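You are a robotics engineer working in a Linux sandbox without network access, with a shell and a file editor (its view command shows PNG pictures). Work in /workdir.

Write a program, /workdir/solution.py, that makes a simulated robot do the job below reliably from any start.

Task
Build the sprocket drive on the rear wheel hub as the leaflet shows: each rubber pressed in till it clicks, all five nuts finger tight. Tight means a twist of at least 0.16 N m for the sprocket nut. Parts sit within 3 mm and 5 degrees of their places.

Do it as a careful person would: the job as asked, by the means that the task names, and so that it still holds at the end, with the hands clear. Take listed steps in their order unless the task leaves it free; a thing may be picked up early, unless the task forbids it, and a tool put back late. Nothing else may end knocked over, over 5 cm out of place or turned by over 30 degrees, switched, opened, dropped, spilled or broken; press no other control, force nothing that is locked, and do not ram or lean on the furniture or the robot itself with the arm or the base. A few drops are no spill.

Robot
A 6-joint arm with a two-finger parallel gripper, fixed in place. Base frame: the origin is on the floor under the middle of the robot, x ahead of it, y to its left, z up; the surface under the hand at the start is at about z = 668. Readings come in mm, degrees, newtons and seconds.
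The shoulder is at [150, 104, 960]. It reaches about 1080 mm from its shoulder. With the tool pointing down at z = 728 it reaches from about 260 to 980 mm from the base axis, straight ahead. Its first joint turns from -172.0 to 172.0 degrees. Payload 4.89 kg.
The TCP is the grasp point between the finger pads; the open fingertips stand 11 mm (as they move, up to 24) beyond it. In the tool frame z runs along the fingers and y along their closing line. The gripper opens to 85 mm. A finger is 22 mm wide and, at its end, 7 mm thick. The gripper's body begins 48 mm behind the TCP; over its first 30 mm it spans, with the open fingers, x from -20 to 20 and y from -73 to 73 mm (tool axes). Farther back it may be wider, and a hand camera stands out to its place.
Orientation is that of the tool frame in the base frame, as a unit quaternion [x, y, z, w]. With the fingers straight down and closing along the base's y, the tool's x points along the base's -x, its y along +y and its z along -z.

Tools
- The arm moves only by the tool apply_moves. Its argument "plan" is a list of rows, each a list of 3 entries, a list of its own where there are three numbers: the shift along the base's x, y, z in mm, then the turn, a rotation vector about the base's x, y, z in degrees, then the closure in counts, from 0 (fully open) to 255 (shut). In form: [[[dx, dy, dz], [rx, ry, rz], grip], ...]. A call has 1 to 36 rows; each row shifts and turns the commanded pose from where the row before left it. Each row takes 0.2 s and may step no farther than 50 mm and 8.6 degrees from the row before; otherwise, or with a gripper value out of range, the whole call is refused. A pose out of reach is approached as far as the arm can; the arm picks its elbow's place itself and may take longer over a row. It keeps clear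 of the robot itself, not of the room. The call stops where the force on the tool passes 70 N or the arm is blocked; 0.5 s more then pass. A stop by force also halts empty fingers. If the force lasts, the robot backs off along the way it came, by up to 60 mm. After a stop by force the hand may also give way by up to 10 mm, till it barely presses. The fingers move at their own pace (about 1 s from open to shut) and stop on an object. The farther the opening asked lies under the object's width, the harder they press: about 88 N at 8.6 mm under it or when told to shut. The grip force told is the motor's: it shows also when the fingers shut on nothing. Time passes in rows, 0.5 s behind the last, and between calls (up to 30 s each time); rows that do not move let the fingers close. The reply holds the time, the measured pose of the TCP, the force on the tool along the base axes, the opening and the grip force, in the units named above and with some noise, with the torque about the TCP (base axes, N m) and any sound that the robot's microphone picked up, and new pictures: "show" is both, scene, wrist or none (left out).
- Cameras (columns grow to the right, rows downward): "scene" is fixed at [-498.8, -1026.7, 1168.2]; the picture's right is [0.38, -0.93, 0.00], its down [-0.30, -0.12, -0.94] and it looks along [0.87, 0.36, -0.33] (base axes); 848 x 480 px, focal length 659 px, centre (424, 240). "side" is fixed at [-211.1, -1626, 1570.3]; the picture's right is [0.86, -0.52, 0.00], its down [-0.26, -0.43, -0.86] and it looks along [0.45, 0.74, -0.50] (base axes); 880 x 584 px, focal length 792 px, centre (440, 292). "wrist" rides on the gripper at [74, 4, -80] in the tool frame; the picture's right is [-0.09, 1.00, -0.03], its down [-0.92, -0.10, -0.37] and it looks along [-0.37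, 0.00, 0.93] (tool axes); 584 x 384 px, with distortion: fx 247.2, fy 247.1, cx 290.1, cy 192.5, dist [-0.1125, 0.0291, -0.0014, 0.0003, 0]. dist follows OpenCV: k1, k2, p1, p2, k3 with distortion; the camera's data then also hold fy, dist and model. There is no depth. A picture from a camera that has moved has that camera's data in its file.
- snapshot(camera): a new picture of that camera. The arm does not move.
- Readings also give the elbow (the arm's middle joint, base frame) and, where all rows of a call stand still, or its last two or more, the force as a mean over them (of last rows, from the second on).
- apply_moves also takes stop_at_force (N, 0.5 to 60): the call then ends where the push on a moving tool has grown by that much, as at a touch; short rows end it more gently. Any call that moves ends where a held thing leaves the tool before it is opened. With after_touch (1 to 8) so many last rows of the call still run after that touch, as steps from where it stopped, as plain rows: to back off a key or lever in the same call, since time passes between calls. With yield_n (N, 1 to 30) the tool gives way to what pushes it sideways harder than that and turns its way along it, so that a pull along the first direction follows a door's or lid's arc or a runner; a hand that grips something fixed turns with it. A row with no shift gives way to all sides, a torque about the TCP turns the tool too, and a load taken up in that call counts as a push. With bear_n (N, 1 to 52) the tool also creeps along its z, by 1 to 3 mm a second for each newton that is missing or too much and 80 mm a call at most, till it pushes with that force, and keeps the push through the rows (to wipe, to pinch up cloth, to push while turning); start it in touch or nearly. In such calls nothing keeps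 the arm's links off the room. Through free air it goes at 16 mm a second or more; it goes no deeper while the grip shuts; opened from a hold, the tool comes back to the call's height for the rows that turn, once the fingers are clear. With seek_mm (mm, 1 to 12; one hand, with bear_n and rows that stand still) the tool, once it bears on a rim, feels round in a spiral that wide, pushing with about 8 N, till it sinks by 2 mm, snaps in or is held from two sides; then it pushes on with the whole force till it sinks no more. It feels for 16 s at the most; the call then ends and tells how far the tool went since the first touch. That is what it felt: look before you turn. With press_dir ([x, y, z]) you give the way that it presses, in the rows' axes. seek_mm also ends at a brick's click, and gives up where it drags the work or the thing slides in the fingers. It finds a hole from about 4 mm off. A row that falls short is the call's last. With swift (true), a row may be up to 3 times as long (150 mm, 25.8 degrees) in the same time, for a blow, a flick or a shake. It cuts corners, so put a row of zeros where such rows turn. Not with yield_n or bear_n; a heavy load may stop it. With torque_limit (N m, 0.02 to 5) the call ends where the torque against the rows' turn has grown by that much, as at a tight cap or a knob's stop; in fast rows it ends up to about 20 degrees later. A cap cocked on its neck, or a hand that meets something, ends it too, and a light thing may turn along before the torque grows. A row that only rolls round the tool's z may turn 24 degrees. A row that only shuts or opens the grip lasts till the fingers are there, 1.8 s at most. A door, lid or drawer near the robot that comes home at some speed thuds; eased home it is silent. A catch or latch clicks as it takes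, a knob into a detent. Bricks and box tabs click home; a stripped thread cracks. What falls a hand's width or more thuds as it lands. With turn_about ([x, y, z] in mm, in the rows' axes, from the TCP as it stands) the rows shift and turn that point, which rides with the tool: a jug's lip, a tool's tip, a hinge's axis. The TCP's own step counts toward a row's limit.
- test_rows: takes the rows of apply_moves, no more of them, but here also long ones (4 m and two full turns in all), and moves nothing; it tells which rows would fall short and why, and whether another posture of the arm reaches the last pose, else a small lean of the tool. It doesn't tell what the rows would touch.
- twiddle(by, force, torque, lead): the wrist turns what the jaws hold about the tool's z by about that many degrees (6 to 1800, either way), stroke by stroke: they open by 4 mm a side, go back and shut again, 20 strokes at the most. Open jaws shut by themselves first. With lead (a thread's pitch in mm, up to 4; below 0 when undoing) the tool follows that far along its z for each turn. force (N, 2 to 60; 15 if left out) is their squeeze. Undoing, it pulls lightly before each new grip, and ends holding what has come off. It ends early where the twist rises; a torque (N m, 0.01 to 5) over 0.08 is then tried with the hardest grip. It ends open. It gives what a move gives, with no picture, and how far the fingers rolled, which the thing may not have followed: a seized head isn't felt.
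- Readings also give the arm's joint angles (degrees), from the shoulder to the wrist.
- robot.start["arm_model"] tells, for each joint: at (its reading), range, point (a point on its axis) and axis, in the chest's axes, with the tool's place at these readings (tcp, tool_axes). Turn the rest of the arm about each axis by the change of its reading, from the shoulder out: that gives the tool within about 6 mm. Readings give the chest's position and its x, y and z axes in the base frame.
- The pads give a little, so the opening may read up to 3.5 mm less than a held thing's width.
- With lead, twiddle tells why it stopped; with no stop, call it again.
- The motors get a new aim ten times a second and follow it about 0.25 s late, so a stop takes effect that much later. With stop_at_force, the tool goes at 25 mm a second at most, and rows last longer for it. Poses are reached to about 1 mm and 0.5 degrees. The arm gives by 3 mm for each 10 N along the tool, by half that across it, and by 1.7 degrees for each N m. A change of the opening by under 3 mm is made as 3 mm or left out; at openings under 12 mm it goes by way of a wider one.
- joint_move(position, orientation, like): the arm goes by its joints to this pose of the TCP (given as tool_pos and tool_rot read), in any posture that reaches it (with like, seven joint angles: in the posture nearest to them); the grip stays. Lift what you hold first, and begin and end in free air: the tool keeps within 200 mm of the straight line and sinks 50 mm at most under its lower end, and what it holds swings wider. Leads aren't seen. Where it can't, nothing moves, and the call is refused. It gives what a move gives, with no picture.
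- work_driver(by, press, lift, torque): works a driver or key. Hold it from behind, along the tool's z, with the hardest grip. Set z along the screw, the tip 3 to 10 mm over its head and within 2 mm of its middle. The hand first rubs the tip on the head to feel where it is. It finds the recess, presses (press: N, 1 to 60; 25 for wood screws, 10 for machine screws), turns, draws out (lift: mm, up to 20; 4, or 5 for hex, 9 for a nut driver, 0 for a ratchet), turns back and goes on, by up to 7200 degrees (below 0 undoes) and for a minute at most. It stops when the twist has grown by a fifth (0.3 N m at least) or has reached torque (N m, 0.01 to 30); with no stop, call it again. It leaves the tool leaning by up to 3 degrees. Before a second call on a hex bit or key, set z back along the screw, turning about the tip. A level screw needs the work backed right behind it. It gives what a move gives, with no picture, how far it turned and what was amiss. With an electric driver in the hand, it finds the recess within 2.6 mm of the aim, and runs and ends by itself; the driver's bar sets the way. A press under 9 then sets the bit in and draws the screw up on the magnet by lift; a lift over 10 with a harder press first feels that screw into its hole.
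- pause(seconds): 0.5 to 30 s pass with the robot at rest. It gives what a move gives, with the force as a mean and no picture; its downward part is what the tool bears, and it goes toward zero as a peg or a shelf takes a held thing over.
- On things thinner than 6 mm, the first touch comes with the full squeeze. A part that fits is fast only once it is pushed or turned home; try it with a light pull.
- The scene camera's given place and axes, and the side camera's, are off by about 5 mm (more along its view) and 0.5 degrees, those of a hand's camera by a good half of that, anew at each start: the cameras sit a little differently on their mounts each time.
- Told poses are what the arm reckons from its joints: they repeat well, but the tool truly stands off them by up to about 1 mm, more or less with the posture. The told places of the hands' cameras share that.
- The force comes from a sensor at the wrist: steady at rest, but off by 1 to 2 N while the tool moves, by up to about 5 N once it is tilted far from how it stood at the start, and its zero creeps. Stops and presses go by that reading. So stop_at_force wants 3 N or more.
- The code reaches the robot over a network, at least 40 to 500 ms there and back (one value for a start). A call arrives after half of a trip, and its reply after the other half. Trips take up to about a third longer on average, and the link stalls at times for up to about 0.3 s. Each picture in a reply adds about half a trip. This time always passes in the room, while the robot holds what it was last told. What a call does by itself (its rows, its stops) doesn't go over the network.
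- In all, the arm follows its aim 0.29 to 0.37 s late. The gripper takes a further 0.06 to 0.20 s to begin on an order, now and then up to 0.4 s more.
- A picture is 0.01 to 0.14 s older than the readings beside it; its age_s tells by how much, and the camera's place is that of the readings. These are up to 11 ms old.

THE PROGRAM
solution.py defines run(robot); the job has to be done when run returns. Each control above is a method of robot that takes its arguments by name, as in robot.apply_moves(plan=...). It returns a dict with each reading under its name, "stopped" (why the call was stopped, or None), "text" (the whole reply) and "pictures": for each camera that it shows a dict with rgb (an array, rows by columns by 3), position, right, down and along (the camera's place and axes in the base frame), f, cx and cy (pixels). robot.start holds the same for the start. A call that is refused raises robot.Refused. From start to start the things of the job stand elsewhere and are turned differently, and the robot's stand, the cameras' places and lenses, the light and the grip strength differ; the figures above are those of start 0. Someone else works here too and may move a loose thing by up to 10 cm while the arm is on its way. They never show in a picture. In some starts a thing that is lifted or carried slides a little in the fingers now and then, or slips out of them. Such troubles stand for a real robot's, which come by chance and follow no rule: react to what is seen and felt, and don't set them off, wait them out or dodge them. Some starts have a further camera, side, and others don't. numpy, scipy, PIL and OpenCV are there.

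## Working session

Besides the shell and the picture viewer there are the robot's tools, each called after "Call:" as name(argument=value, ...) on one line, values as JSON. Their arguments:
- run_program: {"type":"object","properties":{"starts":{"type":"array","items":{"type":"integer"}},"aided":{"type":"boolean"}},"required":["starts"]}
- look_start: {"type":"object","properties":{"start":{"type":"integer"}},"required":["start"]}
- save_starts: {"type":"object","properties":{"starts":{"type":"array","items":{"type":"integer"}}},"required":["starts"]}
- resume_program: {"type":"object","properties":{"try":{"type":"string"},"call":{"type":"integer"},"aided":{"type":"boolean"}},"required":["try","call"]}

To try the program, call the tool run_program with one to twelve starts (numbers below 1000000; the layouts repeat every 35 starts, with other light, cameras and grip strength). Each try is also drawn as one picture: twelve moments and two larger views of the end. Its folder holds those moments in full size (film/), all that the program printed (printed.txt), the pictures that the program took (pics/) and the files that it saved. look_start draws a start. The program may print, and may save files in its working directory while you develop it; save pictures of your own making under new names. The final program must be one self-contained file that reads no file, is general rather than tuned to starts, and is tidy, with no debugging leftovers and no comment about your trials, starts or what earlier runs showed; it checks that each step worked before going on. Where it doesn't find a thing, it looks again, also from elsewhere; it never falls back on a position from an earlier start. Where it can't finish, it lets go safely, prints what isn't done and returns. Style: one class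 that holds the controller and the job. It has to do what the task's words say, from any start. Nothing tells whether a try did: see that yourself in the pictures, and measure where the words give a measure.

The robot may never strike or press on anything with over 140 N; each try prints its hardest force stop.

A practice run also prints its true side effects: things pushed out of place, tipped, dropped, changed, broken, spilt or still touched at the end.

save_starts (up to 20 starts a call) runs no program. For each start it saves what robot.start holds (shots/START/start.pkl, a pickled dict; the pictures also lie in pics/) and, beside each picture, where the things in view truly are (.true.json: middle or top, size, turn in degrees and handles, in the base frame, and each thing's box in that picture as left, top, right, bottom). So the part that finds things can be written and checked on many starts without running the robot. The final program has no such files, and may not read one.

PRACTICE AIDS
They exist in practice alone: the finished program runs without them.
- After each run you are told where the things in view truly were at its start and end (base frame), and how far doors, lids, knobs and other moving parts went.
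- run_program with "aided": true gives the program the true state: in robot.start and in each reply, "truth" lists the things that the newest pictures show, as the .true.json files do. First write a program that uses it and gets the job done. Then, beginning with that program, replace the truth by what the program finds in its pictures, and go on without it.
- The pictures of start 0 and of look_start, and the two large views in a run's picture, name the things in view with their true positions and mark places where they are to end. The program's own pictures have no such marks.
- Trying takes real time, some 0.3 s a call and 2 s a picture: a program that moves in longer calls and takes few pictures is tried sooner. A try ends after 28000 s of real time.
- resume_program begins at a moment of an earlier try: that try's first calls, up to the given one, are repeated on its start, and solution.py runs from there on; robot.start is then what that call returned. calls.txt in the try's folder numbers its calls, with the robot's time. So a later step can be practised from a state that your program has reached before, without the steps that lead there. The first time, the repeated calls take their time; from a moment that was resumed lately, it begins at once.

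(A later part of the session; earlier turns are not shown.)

```bash
cd /workdir; ls; ls src runs; wc -l src/*.py
```

```text
pics
runs
shots
solution.py
src
start0
tmp
runs:
003_start3
004_start3
005_start3
006_start0
006_start20
006_start34
006_start7
007_start3
008_start3

src:
a_head.py
b_vision.py
c_fit.py
d_parts.py
e_motion.py
f_find.py
x_collect.py
x_mech.py
x_nut.py
x_spr.py
x_util.py
z_dev.py
  114 src/a_head.py
  118 src/b_vision.py
   85 src/c_fit.py
   84 src/d_parts.py
   70 src/e_motion.py
   55 src/f_find.py
   23 src/x_collect.py
  113 src/x_mech.py
   30 src/x_nut.py
   22 src/x_spr.py
   25 src/x_util.py
   18 src/z_dev.py
  757 total
```

```bash
cd /workdir/src; cat a_head.py b_vision.py c_fit.py
```

```text
"""Builds the sprocket drive on the rear wheel hub, in the leaflet's order.

Sleeve, five cush rubbers, carrier, sprocket, five nuts, spacer. All things are
found with the wrist camera, which is first calibrated on the hub itself.
Lengths are in mm, angles in degrees, forces in N and torques in N m.
"""
from types import SimpleNamespace as Record

import cv2
import numpy as np
from scipy.ndimage import maximum_filter
from scipy.optimize import least_squares
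from scipy.spatial.transform import Rotation

# The kit's proportions. Radii scale with its measured width, heights with its measured height.
HUB = Record(face=68.0, radius=64.0, seal=18.65, pocket=13.15, pitch=43.0, flange=73.0)
AXLE = Record(radius=8.0, tip=5.5, height=58.2)
CARRIER = Record(pins=20.0, disc=28.0, studs=46.0, height=51.0, radius=65.8, boss=19.6,
                 bore=8.4, pitch=53.0, stud_tip=4.0)
SPROCKET = Record(height=7.0, rest=14.0, radius=71.5, bore=38.7, hole=5.3)
SMALL = {
    "sleeve": Record(radius=13.5, bore=8.45, height=10.0, count=1),
    "rubber": Record(radius=12.7, bore=5.6, height=24.0, count=5),
    "nut": Record(radius=8.5, bore=5.2, height=11.0, count=5),
    "spacer": Record(radius=12.0, bore=8.45, height=14.0, count=1),
}

# The robot.
ARM = Record(root=np.array([60.0, 0.0, 960.0]), offset=134.0, wrist=100.0, hand=242.0,
             longest=808.0, shortest=170.0, roll=170.0)
OPEN = 85.0
WIDTHS = [0.0, 8.8, 18.4, 35.2, 52.5, 68.5, OPEN]
COUNTS = [255, 230, 200, 150, 100, 50, 0]
UP = np.array([0.0, 0.0, 1.0])


# ---------------------------------------------------------------- geometry

def heading(angle):
    """Level unit vector(s) at this angle from the base's x."""
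    a = np.radians(angle)
    return np.stack([np.cos(a), np.sin(a), np.zeros_like(a)], -1)


def bearing(vector):
    return np.degrees(np.arctan2(vector[1], vector[0]))


def wrap(angle, period=360.0):
    return (angle + period / 2) % period - period / 2


def unit(vectors):
    return vectors / np.maximum(np.linalg.norm(vectors, axis=-1, keepdims=True), 1e-9)


def apart(a, b):
    """Distance as seen from above."""
    return np.linalg.norm(np.asarray(a)[..., :2] - np.asarray(b)[..., :2], axis=-1)


def at_height(point, z):
    return np.array([point[0], point[1], z], float)


def five(centre, radius, angle):
    """The five places of a bolt circle."""
    return centre + radius * heading(angle + 72.0 * np.arange(5))


def turn(vector):
    return cv2.Rodrigues(np.radians(np.asarray(vector, float)))[0]


def attitude(yaw, lean=(0.0, 0.0)):
    """Tool axes: fingers down, turned by yaw, then with the tips swung towards lean."""
    return turn([lean[1], -lean[0], 0.0]) @ turn(yaw * UP) @ np.diag([-1.0, 1.0, -1.0])


def posture(position, axes):
    """How far the arm stretches for a tool pose, and the angles of its first and last joint."""
    wrist = position - ARM.hand * axes[:, 2] - ARM.root
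    swing = bearing(wrist) - np.degrees(np.arcsin(min(1.0, ARM.offset / np.hypot(*wrist[:2]))))
    across = heading(swing + 90.0)
    outward = unit(np.cross(axes[:, 2], across))
    stretch = np.linalg.norm(wrist - ARM.offset * across - ARM.wrist * outward)
    return stretch, swing, np.degrees(np.arctan2(axes[:, 1] @ outward, -axes[:, 0] @ outward))


def in_reach(position, axes):
    stretch, _, roll = posture(position, axes)
    return ARM.shortest < stretch < ARM.longest and abs(roll) < ARM.roll


def tip_length(opening):
    """How far the fingertips stand beyond the TCP; they swing on an arc."""
    return np.sqrt(57.0 ** 2 - (opening / 2 - 6.5) ** 2) - 33.1


def hand_blocks(opening):
    """The fingers, their links and the palm, each as the eight corners of a block (tool frame)."""
    def section(z, half_x, y0, y1):
        return [(x, y, z) for x in (-half_x, half_x) for y in (y0, y1)]

    tip, pad = tip_length(opening), opening / 2
    blocks = [section(-48, 20, -40, 40) + section(-78, 30, -40, 40)]
    for s in (-1, 1):
        blocks.append(section(tip, 11, s * pad, s * (pad + 7))
                      + section(tip - 38, 11, s * pad, s * (pad + 14)))
        blocks.append(section(tip - 38, 17, s * pad, s * (pad + 30))
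                      + section(-70, 20, s * 5, s * 73))
    return np.array(blocks, float)


# ---------------------------------------------------------------- pictures

def aim_view(view, mount):
    """Sets a view's true pose from its told pose and the camera's error on its bracket."""
    view.position = view.told_position + mount[:3] @ view.told_axes
    view.axes = turn(mount[3:]).T @ view.told_axes


def project(view, points):
    """Pixel positions of points; far outside the picture for those out of the lens's field."""
    q = (points - view.position) @ view.axes.T
    depth = np.maximum(q[..., 2], 0.4 * np.hypot(q[..., 0], q[..., 1]) + 1e-6)
    x, y = q[..., 0] / depth, q[..., 1] / depth
    k1, k2, p1, p2, k3 = view.dist
    r = x * x + y * y
    gain = 1 + r * (k1 + r * (k2 + r * k3))
    bent = np.stack([x * gain + 2 * p1 * x * y + p2 * (r + 2 * x * x),
                     y * gain + 2 * p2 * x * y + p1 * (r + 2 * y * y)], -1)
    return bent * view.focal + view.middle


def make_view(picture, mount, position, axes, opening):
    """A wrist picture with its camera model and a mask of what the hand leaves visible."""
    view = Record(
        rgb=picture["rgb"].astype(np.float32),
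        told_position=np.array(picture["position"], float),
        told_axes=Rotation.from_matrix([picture[k] for k in ("right", "down", "along")]).as_matrix(),
        focal=np.array([picture["f"], picture.get("fy", picture["f"])]),
        middle=np.array([picture["cx"], picture["cy"]]),
        dist=picture.get("dist", [0.0] * 5))
    view.tone = np.sqrt(view.rgb / np.median(view.rgb[:200]) + 0.05)
    aim_view(view, mount)
    clear = np.ones(view.rgb.shape[:2], np.uint8)
    for block in hand_blocks(opening):
        corners = project(view, position + block @ axes.T)
        cv2.fillConvexPoly(clear, cv2.convexHull(corners.astype(np.int32)), 0)
    view.clear = cv2.erode(clear, np.ones((5, 5)), borderValue=0).astype(np.float32)
    return view


def sample(image, pixels, method=cv2.INTER_LINEAR):
    """The image's values at a list or a grid of pixel positions."""
    grid = pixels.astype(np.float32).reshape(len(pixels), -1, 2)
    return cv2.remap(image, grid, None, method).reshape(pixels.shape[:-1] + image.shape[2:])


def level_grid(centre, half, step):
    """A square of points on the level plane through centre; columns run along x."""
    ticks = step * np.arange(-round(half / step), round(half / step) + 1)
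    x, y = np.meshgrid(ticks, ticks)
    return centre + np.dstack([x, y, np.zeros_like(x)])


def edge_field(view, grid):
    """Edge directions on a level grid, as cosine and sine of twice the angle; weak edges fade."""
    pixels = project(view, grid)
    tone = cv2.GaussianBlur(sample(view.tone, pixels), (0, 0), 0.8)
    gx, gy = (cv2.Sobel(tone, -1, dx, 1 - dx, scale=0.125) for dx in (1, 0))
    xx, yy, xy = (gx * gx).sum(2), (gy * gy).sum(2), (gx * gy).sum(2)
    weight = cv2.erode(sample(view.clear, pixels), np.ones((3, 3))) / (xx + yy + 0.025 ** 2)
    return (xx - yy) * weight, 2 * xy * weight


def ring_map(field, radius):
    """How well (-1 to 1) a circle of so many cells, centred on each cell, lies along edges."""
    size = int(radius + 2)
    y, x = np.mgrid[-size:size + 1, -size:size + 1]
    band = np.maximum(0.0, 1 - abs(np.hypot(x, y) - radius))
    twice = 2 * np.arctan2(y, x)
    return sum(cv2.filter2D(part, -1, (band * wave(twice) / band.sum()).astype(np.float32),
                            borderType=cv2.BORDER_CONSTANT)
               for part, wave in zip(field, (np.cos, np.sin)))


def peaks(score, spacing, count):
    """Rows and columns of the highest local maxima."""
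    rows, cols = np.nonzero((score == maximum_filter(score, spacing)) & (score > 0))
    best = np.argsort(-score[rows, cols])[:count]
    return rows[best], cols[best]


def best_wheel(grid, centre_map, hole_map, pitch):
    """The best (score, centre, angle) of a round thing with five holes or studs on a circle."""
    step = grid[0, 1, 0] - grid[0, 0, 0]
    angles = np.arange(0.0, 72.0, 1.5)
    offsets = np.array([five(0.0, pitch / step, a)[:, :2] for a in angles])
    best = (-1.0, grid[0, 0], 0.0)
    for row, col in zip(*peaks(centre_map, 5, 40)):
        holes = sample(hole_map, offsets + (col, row)).mean(1)
        score = 0.4 * centre_map[row, col] + 0.6 * holes.max()
        if score > best[0]:
            best = (score, grid[row, col], angles[holes.argmax()])
    return best


def spot_hub(view, centre, half, sizes):
    """Searches a level square for the hub's face: (score, centre, angle, apparent size)."""
    step = (view.position[2] - centre[2]) / view.focal[0]
    grid = level_grid(centre, half, step)
    field = edge_field(view, grid)
    found = []
    for size in sizes:
        rim, seal, pocket = (ring_map(field, r * size / step)
                             for r in (HUB.radius, HUB.seal, HUB.pocket))
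        found.append(best_wheel(grid, (rim + seal) / 2, pocket, HUB.pitch * size) + (size,))
    return max(found, key=lambda f: f[0])


def crossing(sights):
    """The point nearest to several lines of sight, each given by two points."""
    matrix, vector = np.zeros((3, 3)), np.zeros(3)
    for eye, point in sights:
        across = np.eye(3) - np.outer(unit(point - eye), unit(point - eye))
        matrix += across
        vector += across @ eye
    return np.linalg.solve(matrix, vector)


# ---------------------------------------------------------------- outlines
# An outline is an array of rows: point, tangent, and +1 or -1 where its outside is
# known to be the brighter or the darker side. A solid is (x, y, foot, top, radius).

def circle(centre, radius, outside=0, count=36):
    angles = np.arange(count) * 360.0 / count
    return np.c_[centre + radius * heading(angles), heading(angles + 90), np.full(count, outside)]


def hexagon(centre, flat, angle):
    normals = np.repeat(angle + 60.0 * np.arange(6), 7)
    along = np.tile(np.linspace(-0.42, 0.42, 7), 6)[:, None]
    tangents = heading(normals + 90)
    return np.c_[centre + flat * (heading(normals) + along * tangents), tangents, np.zeros(42)]


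def hidden(points, eye, solids):
    """Which points lie behind one of the upright cylinders, seen from eye."""
    slope = (eye - points)[:, :2] / np.maximum(eye[2] - points[:, 2:], 1.0)
    behind = np.zeros(len(points), bool)
    for x, y, foot, top, radius in solids:
        offset = (x, y) - points[:, :2]
        rise = (offset * slope).sum(1) / ((slope ** 2).sum(1) + 1e-9)
        rise = np.clip(rise, np.maximum(foot - points[:, 2], 0), np.maximum(top - points[:, 2], 0))
        near = np.linalg.norm(offset - slope * rise[:, None], axis=1) < radius
        behind |= near & (points[:, 2] < top - 1.0)
    return behind


def find_edges(view, outline, solids, reach):
    """For each visible point of an outline, the strongest edge within reach pixels across it."""
    pixels = project(view, outline[:, :3])
    along = unit(project(view, outline[:, :3] + 0.1 * outline[:, 3:6]) - pixels)
    normal = np.c_[-along[:, 1], along[:, 0]]
    ticks = 0.25 * np.arange(-round(4 * reach) - 3, round(4 * reach) + 4)
    line = pixels[:, None] + normal[:, None] * ticks[:, None]
    profile = np.mean([sample(view.tone, line + k * along[:, None], cv2.INTER_CUBIC)
                       for k in (-0.8, 0.0, 0.8)], 0)
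    step, ticks = profile[:, 6:] - profile[:, :-6], ticks[3:-3]
    strength = np.linalg.norm(step, axis=2) * (step.sum(2) * outline[:, 6:] >= 0)
    best = np.clip((strength * np.exp(-0.5 * (ticks / reach) ** 2)).argmax(1), 1, len(ticks) - 2)
    before, peak, after = (strength[np.arange(len(best)), best + k] for k in (-1, 0, 1))
    between = np.clip(0.5 * (before - after) / np.minimum(before - 2 * peak + after, -1e-9), -1, 1)
    visible = (sample(view.clear, pixels) > 0.99) & ~hidden(outline[:, :3], view.position, solids)
    return Record(pixels=pixels + normal * (ticks[best] + 0.25 * between)[:, None],
                  normal=normal, visible=visible, found=visible & (peak > 0.04))


def fit(shape, guess, slack, views, reaches=(3.0, 2.0, 1.5), calibrate=False):
    """Fits shape(values) -> (outline, solids) to the edges in the views.

    slack is how far each value may be expected to lie from its guess. With calibrate, the last
    six values are the camera's error on its bracket. Returns the values and the share of the
    visible outline that lies on an edge.
    """
    def misses(values):
        points = shape(values)[0][:, :3]
        if calibrate:
            for view in views:
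                aim_view(view, values[-6:])
        return np.concatenate([((project(v, points) - e.pixels) * e.normal).sum(1)[e.found]
                               for v, e in zip(views, edges)])

    guess, slack = np.array(guess, float), np.array(slack, float)
    change = np.zeros(len(guess))
    for reach in reaches:
        outline, solids = shape(guess + slack * change)
        edges = [find_edges(view, outline, solids, reach) for view in views]
        change = least_squares(lambda c: np.r_[misses(guess + slack * c), np.repeat(0.1 * c, 9)],
                               change, loss="cauchy", f_scale=reach / 5, max_nfev=15).x
        close = abs(misses(guess + slack * change)) < 0.5
    visible = max(sum(e.visible.sum() for e in edges), 0.25 * len(outline))
    return guess + slack * change, close.sum() / visible


def hub_shape(values):
    """values: centre of the face, angle of a pocket, scale of width, scale of height."""
    centre, angle, wide, tall = values[:3], values[3], values[4], values[5]
    tip = centre + UP * AXLE.height * tall
    rings = [circle(p, HUB.pocket * wide) for p in five(centre, HUB.pitch * wide, angle)]
    rings += [circle(centre, HUB.radius * wide), circle(centre, HUB.seal * wide),
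              circle(tip, AXLE.tip * wide)]
    return np.vstack(rings), [(*centre, tip[2], (AXLE.radius + 1) * wide)]
```

```bash
cd /workdir/src; cat d_parts.py e_motion.py f_find.py x_util.py x_nut.py z_dev.py
```

```text
# ---------------------------------------------------------------- the parts in pictures

def tint(rgb):
    """Colour without brightness: the logarithms of red and of blue over green."""
    rgb = np.log(np.asarray(rgb) + 3.0)
    return rgb[..., [0, 2]] - rgb[..., [1]]


def ring_colour(view, centre, radius):
    return np.median(sample(view.rgb, project(view, circle(centre, radius)[:, :3])), 0)


def bare_bench(view, grid, bench_tint, white):
    """Which cells of a grid on the bench are in sight, and which of them show bare bench."""
    pixels = project(view, grid)
    seen = sample(view.clear, pixels) > 0.99
    rgb = cv2.GaussianBlur(sample(view.rgb, pixels), (0, 0), 0.8)
    slope = np.hypot(*(cv2.Sobel(np.log(rgb.mean(2) + 10), -1, dx, 1 - dx, scale=0.125)
                       for dx in (0, 1)))
    off_colour = np.linalg.norm(tint(cv2.blur(rgb, (3, 3))) - bench_tint, axis=2)
    alike = off_colour < 0.03 + 0.3 * np.linalg.norm(bench_tint - white)
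    plain = cv2.medianBlur((seen & alike & (slope < 0.07)).astype(np.uint8), 3)
    plain = cv2.morphologyEx(plain, cv2.MORPH_OPEN, np.ones((3, 3)))
    _, patch, stats, _ = cv2.connectedComponentsWithStats(plain, connectivity=4)
    plain &= (stats[:, cv2.CC_STAT_AREA] > 600)[patch]
    return seen, seen & (cv2.dilate(plain, np.ones((3, 3))) > 0)


def part_outline(kind, top, angle, wide, tall):
    """Outline and solids of an upright part whose highest face is centred on top."""
    if kind == "carrier":
        disc, tips = (top - UP * (CARRIER.height - z) * tall for z in (CARRIER.disc, CARRIER.studs))
        studs = five(tips, CARRIER.pitch * wide, angle)
        rings = [circle(p, CARRIER.stud_tip * wide, count=20) for p in studs]
        rings += [circle(disc, CARRIER.radius * wide), circle(top, CARRIER.boss * wide),
                  circle(top, CARRIER.bore * wide, 1)]
        return np.vstack(rings), [(*disc, top[2], CARRIER.boss * wide)]
    if kind == "sprocket":
        rings = [circle(p, SPROCKET.hole * wide, count=20)
                 for p in five(top, CARRIER.pitch * wide, angle)]
        return np.vstack(rings + [circle(top, SPROCKET.bore * wide, count=60)]), []
    size = SMALL[kind]
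    rim = hexagon(top, size.radius * wide, angle) if kind == "nut" else circle(top, size.radius * wide)
    return np.vstack([circle(top, size.bore * wide, 1), rim]), []


def has_colour(kind, colour, white):
    """Whether a top face's colour suits the kind: red, golden or colourless."""
    red, blue = tint(colour) - white
    if kind == "spacer":
        return red > 0.6
    if kind in ("sleeve", "sprocket"):
        return red < 0.6 and blue < -0.5
    return red < 0.35 and blue > -0.4


def spot_parts(view, kind, centre, half, wide, tall):
    """Rough (score, top, angle) of upright parts of a kind whose tops lie level with centre."""
    step = (view.position[2] - centre[2]) / view.focal[0]
    step = min(step, 1.0) if kind in SMALL else step
    grid = level_grid(centre, half, step)
    field = edge_field(view, grid)

    def rings(radius, below=0.0):
        level = edge_field(view, grid - UP * below * tall) if below else field
        return ring_map(level, radius * wide / step)

    if kind == "sprocket":
        return [best_wheel(grid, rings(SPROCKET.bore), rings(SPROCKET.hole), CARRIER.pitch * wide)]
    if kind == "carrier":
        body = (rings(CARRIER.radius, CARRIER.height - CARRIER.disc) + rings(CARRIER.bore)) / 2
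        studs = rings(CARRIER.stud_tip, CARRIER.height - CARRIER.studs)
        return [best_wheel(grid, body, studs, CARRIER.pitch * wide)]
    score = 0.6 * rings(SMALL[kind].bore) + 0.4 * rings(SMALL[kind].radius + 0.4 * (kind == "nut"))
    found = []
    for row, col in zip(*peaks(score, int(15 / step), 25)):
        angles = np.arange(0.0, 60.0, 4.0)
        sides = np.array([hexagon(np.zeros(3), SMALL["nut"].radius * wide / step, a) for a in angles])
        cells, twice = sides[..., :2] + (col, row), 2 * np.arctan2(sides[..., 4], sides[..., 3])
        match = -(sample(field[0], cells) * np.cos(twice) + sample(field[1], cells) * np.sin(twice))
        found.append((score[row, col], grid[row, col], angles[match.sum(1).argmax()]))
    return found


class SprocketDrive:
    """The controller and the job."""

    def __init__(self, robot):
        self.robot = robot
        self.reading = robot.start
        self.opening = OPEN
        self.ceiling = self.position[2]
        self.mount = np.zeros(6)

    # ------------------------------------------------------------ the arm

    @property
    def position(self):
        return np.array(self.reading["tool_pos"], float)

    @property
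    def axes(self):
        return Rotation.from_quat(self.reading["tool_rot"]).as_matrix()

    @property
    def lean(self):
        z = self.axes[:, 2]
        return unit(z[:2]) * np.degrees(np.arccos(np.clip(-z[2], -1, 1)))

    @property
    def yaw(self):
        """The hand's yaw, counted so that no change of it crosses the last joint's end."""
        joints = self.reading["joint angles"]
        level = attitude(0.0) @ attitude(0.0, self.lean).T @ self.axes
        rough = joints[0] - joints[-1]
        return rough + wrap(bearing(-level[:, 0]) - rough)

    def send(self, steps, **options):
        """Runs (shift, turn) steps with the present opening."""
        grip = int(round(np.interp(self.opening, WIDTHS, COUNTS)))
        rows = [[[float(v) for v in shift], [float(v) for v in spin], grip] for shift, spin in steps]
        for first in range(0, len(rows), 36):
            self.reading = self.robot.apply_moves(plan=rows[first:first + 36], **options)
            if self.reading["stopped"]:
                break

    def move(self, position, yaw=None, lean=(0.0, 0.0), pace=35.0, **options):
        """Goes straight to a pose, by pace mm a row at most."""
        start, yaw0, lean0, axes = self.position, self.yaw, self.lean, self.axes
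        spin, tilt = (0.0 if yaw is None else yaw - yaw0), np.asarray(lean) - lean0
        count = int(max(np.linalg.norm(position - start) / pace,
                        (abs(spin) + np.linalg.norm(tilt)) / 8.0)) + 1
        steps = []
        for share in np.arange(1, count + 1) / count:
            axes, before = attitude(yaw0 + share * spin, lean0 + share * tilt), axes
            steps.append(((position - start) / count,
                          Rotation.from_matrix(axes @ before.T).as_rotvec(degrees=True)))
        self.send(steps + [(np.zeros(3), np.zeros(3))], **options)

    def look(self):
        picture = self.robot.snapshot(camera="wrist")["pictures"]["wrist"]
        return make_view(picture, self.mount, self.position, self.axes, self.reading["grip_width"])

    def look_from(self, position, roll=0.0, lean=(0.0, 0.0)):
        """A picture from this place, or from as near to it as the arm reaches."""
        position = np.array(position, float)
        yaw = posture(position, attitude(0.0, lean))[1] - roll
        for _ in range(60):
            if posture(position, attitude(yaw, lean))[0] < ARM.longest:
                break
            position -= 10.0 * heading(bearing(position - ARM.root))
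        self.move(position, yaw, lean)
        return self.look()

    # ------------------------------------------------------------ finding things

    def find_hub(self):
        """Sweeps over the bench at the start's height till the hub is seen from two places."""
        scene = self.robot.start["pictures"]["scene"]
        level = self.ceiling - 300.0
        aim = scene["position"] + scene["along"] * (level - 100 - scene["position"][2]) / scene["along"][2]
        for offset in (0, -25, 25, -50, 50, -75, 75, -100, 100):
            angle = np.clip(bearing(aim - ARM.root) + offset, -120, 120)
            view = self.look_from(at_height(ARM.root + 700 * heading(angle), self.ceiling))
            score, centre, _, size = spot_hub(view, at_height(self.position, level), 350,
                                              1.035 ** np.arange(-14, 15))
            if score < 0.45:
                continue
            views, sights = [], []
            for side in (-90, 90):
                place = centre + 70 * heading(bearing(centre - ARM.root) + side)
                view = self.look_from(at_height(place, self.ceiling))
                score, point, pocket, seen = spot_hub(view, centre, 200, size * 1.02 ** np.arange(-3, 4))
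                if score > 0.45:
                    views.append(view)
                    sights.append((view.position, point))
            if len(sights) == 2:
                self.hub = crossing(sights)
                self.pocket = pocket
                self.wide = seen * (view.position[2] - self.hub[2]) / (view.position[2] - level)
                return views
        raise RuntimeError("the hub was not found")

    def measure_hub(self, views):
        """Looks at the hub from all round: its pose and size, and the camera's own error."""
        above = self.hub + 110 * UP
        outward = bearing(self.hub - ARM.root)
        views = views + [self.look_from(above + 70 * heading(outward + side)) for side in (100, -100)]
        views += [self.look_from(above, roll) for roll in (-135, -45, 45, 135)]
        guess = np.r_[self.hub, self.pocket, self.wide, 1.0, self.mount]
        slack = np.r_[9, 9, 9, 3, 0.05, 1e-4, 3, 3, 3, 0.4, 0.4, 0.4]
        guess, _ = fit(hub_shape, guess, slack, views, (10, 8, 5, 3, 2), calibrate=True)
        guess[5] = self.axle_height(views, guess[:3], guess[4])
        slack[5] = 0.02
        values, support = fit(hub_shape, guess, slack, views, (2, 1.5, 1.5), calibrate=True)
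        self.hub, (self.pocket, self.wide, self.tall), self.mount = values[:3], values[3:6], values[6:]
        self.bench = self.hub[2] - HUB.face * self.tall
        return support

    @staticmethod
    def axle_height(views, face, wide):
        """The kit's scale of height: the one that puts the axle's end on edges in all views."""
        def agreement(tall):
            grid = level_grid(face + UP * AXLE.height * tall, 12.0, 0.5)
            maps = [ring_map(edge_field(view, grid), AXLE.tip * wide / 0.5) for view in views]
            return np.mean(maps, 0)[len(grid) // 2, len(grid) // 2]

        return max(np.arange(0.7, 1.45, 0.005), key=agreement)

    def log(self, tag):
        r = self.reading
        skip = ('stopped','text','clock','tool_pos','tool_rot','wrist_force','ft_torque','grip_width','finger_force','joint angles','elbow','chest position','chest axes','truth','pictures',"joints allow a turn about the tool's z of", 'mean force')
        print(f"{tag}: t{r['clock']} d{self.position-self.hub} F{r['wrist_force']} T{r['ft_torque']} w{r['grip_width']} f{r['finger_force']}", (r['stopped'] or '')[:60], {k: v for k, v in r.items() if k not in skip and not k.startswith('stop')} or '')

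    def grip(self, opening):
        self.opening = float(np.clip(opening, 0, OPEN))
        self.send([(np.zeros(3), np.zeros(3))] * 2)

    def settle(self, position, yaw, lean=(0.0, 0.0), pace=35.0):
        for _ in range(4):
            self.move(position, yaw, lean, pace)
            if np.linalg.norm(self.position - position) < 0.2:
                break

    def lower(self, depth, force, pace=2.0):
        count = int(depth / pace) + 1
        self.send([(-UP * depth / count, np.zeros(3))] * count, stop_at_force=force)

    def tru(self, name, near):
        self.look()
        L = [t for t in self._truth if t['name'] == name]
        if L:
            t = min(L, key=lambda t: apart(t['centre'], near)); print('   truth', name, np.array(t['centre']) - self.hub, t['yaw'], t['tilt'])

    def roll(self, by, rate, **o):
        n = int(abs(by) / rate - 1e-6) + 1
        self.send([(np.zeros(3), -UP * by / n)] * n, **o)

    def work(self):
        self.hub = np.array([711.92, 9.25, 882.4]); self.pocket = 5.498; self.wide = 1.0167; self.tall = 1.0991; self.bench = 807.47
        self.mount = np.array([0.844, -0.838, -1.608, 0.077, 0.003, 0.2256])
        w = 17.3; self.opening = w - 10; p = self.position; t0 = _time.time()
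        L = lambda t: self.log(f"{t} j{self.reading['joint angles'][-1]}")
        L('start'); self.tru('sprocket nut', p)
        self.send([(-UP * 1.5, np.zeros(3))]); L('push')
        self.roll(150, 23, torque_limit=0.12); L('first'); self.tru('sprocket nut', p)
        total = 150
        for k in range(9):
            self.grip(w + 8); self.roll(-300, 23)
            self.move(p - UP * min(9.5, total / 360 * 1.65))
            self.grip(w - 2); L(' regrip')
            j = self.reading['joint angles'][-1]
            self.roll(300, 23 if total < 1500 else 8, torque_limit=0.12); total += self.reading['joint angles'][-1] - j; L(f'stroke {total:.0f}'); self.tru('sprocket nut', p)
            if self.reading['stopped']: break
        print('real', _time.time() - t0)
        self.grip(w + 8); L('open'); self.roll(-60 * int((self.reading['joint angles'][-1] + 160) / 60), 23); self.grip(0); L('hard')
        for k in range(24):
            self.roll(2 if k < 14 else 5, 8); L('  step')
            if k % 6 == 5: self.tru('sprocket nut', p)
        self.grip(w + 8); self.tru('sprocket nut', p)


def run(robot):
    SprocketDrive(robot).work()


import pickle as _pk, time as _time
np.set_printoptions(precision=2, suppress=True, linewidth=200)
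def _look(self):
    r = self.robot.snapshot(camera="wrist")
    d = dict(self.reading); d.update(r); d['mount'] = self.mount
    self._n = getattr(self, '_n', 0) + 1
    d['state'] = {k: getattr(self, k, None) for k in ('hub', 'pocket', 'wide', 'tall', 'bench')}
    p = dict(r["pictures"]["wrist"]); p['rgb'] = cv2.imencode('.png', p['rgb'])[1]; d['pictures'] = {'wrist': p}
    import sys
    f = sys._getframe(1)
    while f.f_code.co_name in ('look_from', '<listcomp>', 'w'): f = f.f_back
    d['by'] = f.f_code.co_name
    _pk.dump(d, open(f'v{self._n:03d}.pkl', 'wb'))
    self._truth = r.get('truth')
    return make_view(r["pictures"]["wrist"], self.mount, self.position, self.axes, self.reading["grip_width"])
SprocketDrive.look = _look
```

Call:
resume_program(try="007_start3", call=278, aided=true)

```text
start 3: the program ran to its end; ended at 645 s after 95 calls; force stops 0; side effects: cd sprocket is still touched; picture: runs/009_start3/film.png
truly, at the start (base frame, mm): distance sleeve middle [518.0, -111.0, 813.0], turned 57.0 degrees; sprocket carrier middle [756.0, 283.0, 836.0], turned 144.0 degrees; rear sprocket middle [798.0, -201.0, 827.0], turned -116.0 degrees; wheel spacer middle [504.0, -55.0, 815.0], turned 177.0 degrees; cush rubber middle [575.0, 15.0, 821.0], turned 56.0 degrees; cush rubber middle [515.0, 158.0, 821.0], turned 171.0 degrees; cush rubber middle [616.0, 452.0, 821.0], turned 16.0 degrees; cush rubber middle [615.0, 275.0, 821.0], turned 93.0 degrees; cush rubber middle [389.0, 102.0, 821.0], turned -6.0 degrees; sprocket nut middle [501.0, 88.0, 814.0], turned -44.0 degrees; sprocket nut middle [591.0, -168.0, 814.0], turned -137.0 degrees; sprocket nut middle [542.0, -210.0, 814.0], turned -171.0 degrees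; sprocket nut middle [830.0, -36.0, 814.0], turned -56.0 degrees; sprocket nut middle [580.0, 131.0, 814.0], turned 43.0 degrees
truly, at the end (base frame, mm): sprocket carrier middle [713.0, 9.0, 899.0], turned 131.0 degrees; rear sprocket middle [718.0, 39.0, 924.0], turned -37.0 degrees; wheel spacer middle [504.0, -55.0, 815.0], turned 177.0 degrees; cush rubber middle [768.0, 426.0, 820.0], turned 132.0 degrees; sprocket nut middle [501.0, 88.0, 814.0], turned -44.0 degrees; sprocket nut middle [591.0, -168.0, 814.0], turned -137.0 degrees; sprocket nut middle [542.0, -210.0, 814.0], turned -171.0 degrees; sprocket nut middle [830.0, -36.0, 814.0], turned -56.0 degrees; sprocket nut middle [580.0, 131.0, 814.0], turned 43.0 degrees; hub leaflet middle [991.0, -87.0, 957.0], turned -87.0 degrees; sprocket rest middle [794.0, -222.0, 815.0], turned -79.0 degrees; third input gear middle [828.0, -347.0, 814.0], turned -74.0 degrees; first output gear middle [747.0, -368.0, 814.0], turned -63.0 degrees
43.0: t619.0 d[39.78 36.25 74.7 ] F[-0.5, -0.4, 0.8] T[0.08, -0.1, 0.0] w0.0 f46.8  
  step j-140.9: t620.1 d[40.18 35.95 74.8 ] F[-0.3, -0.1, -0.2] T[0.01, -0.04, 0.0] w0.0 f46.9  
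  step j-138.8: t621.1 d[40.28 36.05 74.9 ] F[-0.7, -0.2, -0.2] T[0.03, -0.1, -0.01] w0.0 f47.7  
  step j-137.0: t622.1 d[40.28 36.05 74.9 ] F[-1.0, -0.1, -0.7] T[0.01, -0.15, -0.02] w0.0 f46.9  
  step j-134.8: t623.2 d[40.28 36.05 74.9 ] F[-1.1, -0.7, -0.3] T[0.1, -0.15, 0.0] w0.0 f47.2  
   truth sprocket nut [118.08 -45.25 -68.4 ] -56.0 0
  step j-132.8: t624.5 d[40.28 36.05 74.9 ] F[-1.4, -0.1, -0.5] T[0.01, -0.21, -0.01] w0.0 f47.0  
  step j-130.8: t625.5 d[40.28 36.05 75.  ] F[-0.6, -0.2, -0.3] T[0.03, -0.09, 0.0] w0.0 f47.3  
  step j-128.7: t626.5 d[40.28 36.05 75.  ] F[-0.8, -0.6, -0.2] T[0.08, -0.12, -0.01] w0.0 f47.2  
  step j-126.7: t627.6 d[40.28 36.15 75.  ] F[-0.8, 0.4, -1.3] T[-0.06, -0.13, -0.01] w0.0 f47.0  
  step j-125.0: t628.6 d[40.28 36.15 75.1 ] F[-0.2, -0.2, -0.4] T[0.03, -0.05, 0.0] w0.0 f47.8  
  step j-123.0: t629.6 d[40.28 36.15 75.1 ] F[-0.4, -0.6, 0.0] T[0.08, -0.06, 0.0] w0.0 f47.3  
   truth sprocket nut [118.08 -45.25 -68.4 ] -56.0 0
  step j-121.0: t630.9 d[40.28 36.15 75.1 ] F[-1.1, 0.3, 0.0] T[-0.04, -0.16, 0.0] w0.0 f47.1  
  step j-118.9: t632.1 d[40.28 36.15 75.2 ] F[-1.0, 0.6, 0.1] T[-0.11, -0.15, -0.01] w0.0 f47.8  
  step j-113.9: t633.1 d[40.28 36.15 75.2 ] F[-0.5, 0.0, 0.2] T[-0.01, -0.08, -0.01] w0.0 f47.2  
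  step j-108.9: t634.1 d[40.28 36.15 75.2 ] F[-0.6, 0.4, -0.7] T[-0.06, -0.09, -0.01] w0.0 f47.2  
  step j-103.8: t635.2 d[40.28 36.15 75.3 ] F[-0.9, 0.0, 0.1] T[-0.01, -0.14, -0.01] w0.0 f47.6  
  step j-98.9: t636.2 d[40.18 36.15 74.8 ] F[-0.3, 0.8, -0.4] T[-0.11, -0.04, -0.01] w0.0 f47.3  
   truth sprocket nut [118.08 -45.25 -68.4 ] -56.0 0
  step j-93.8: t637.5 d[40.18 36.15 74.8 ] F[-1.0, 0.1, -0.1] T[-0.02, -0.16, 0.0] w0.0 f47.6  
  step j-88.8: t638.5 d[40.28 36.25 74.8 ] F[-1.1, -0.1, -0.8] T[0.02, -0.16, -0.01] w0.0 f47.5  
  step j-83.8: t639.6 d[40.18 36.25 74.8 ] F[-0.4, 0.3, -0.3] T[-0.05, -0.06, -0.01] w0.0 f47.6  
  step j-78.7: t640.6 d[40.18 36.25 74.9 ] F[-1.1, 0.3, -1.1] T[-0.05, -0.16, -0.01] w0.0 f47.4  
  step j-73.9: t641.6 d[40.18 36.25 74.9 ] F[-0.8, -0.1, -0.6] T[0.01, -0.12, -0.01] w0.0 f47.2  
  step j-68.9: t642.6 d[40.18 36.25 75.  ] F[-0.3, -0.8, -0.4] T[0.11, -0.05, -0.01] w0.0 f47.2  
   truth sprocket nut [118.08 -45.25 -68.4 ] -56.0 0
   truth sprocket nut [118.08 -45.25 -68.4 ] -56.0 0
```

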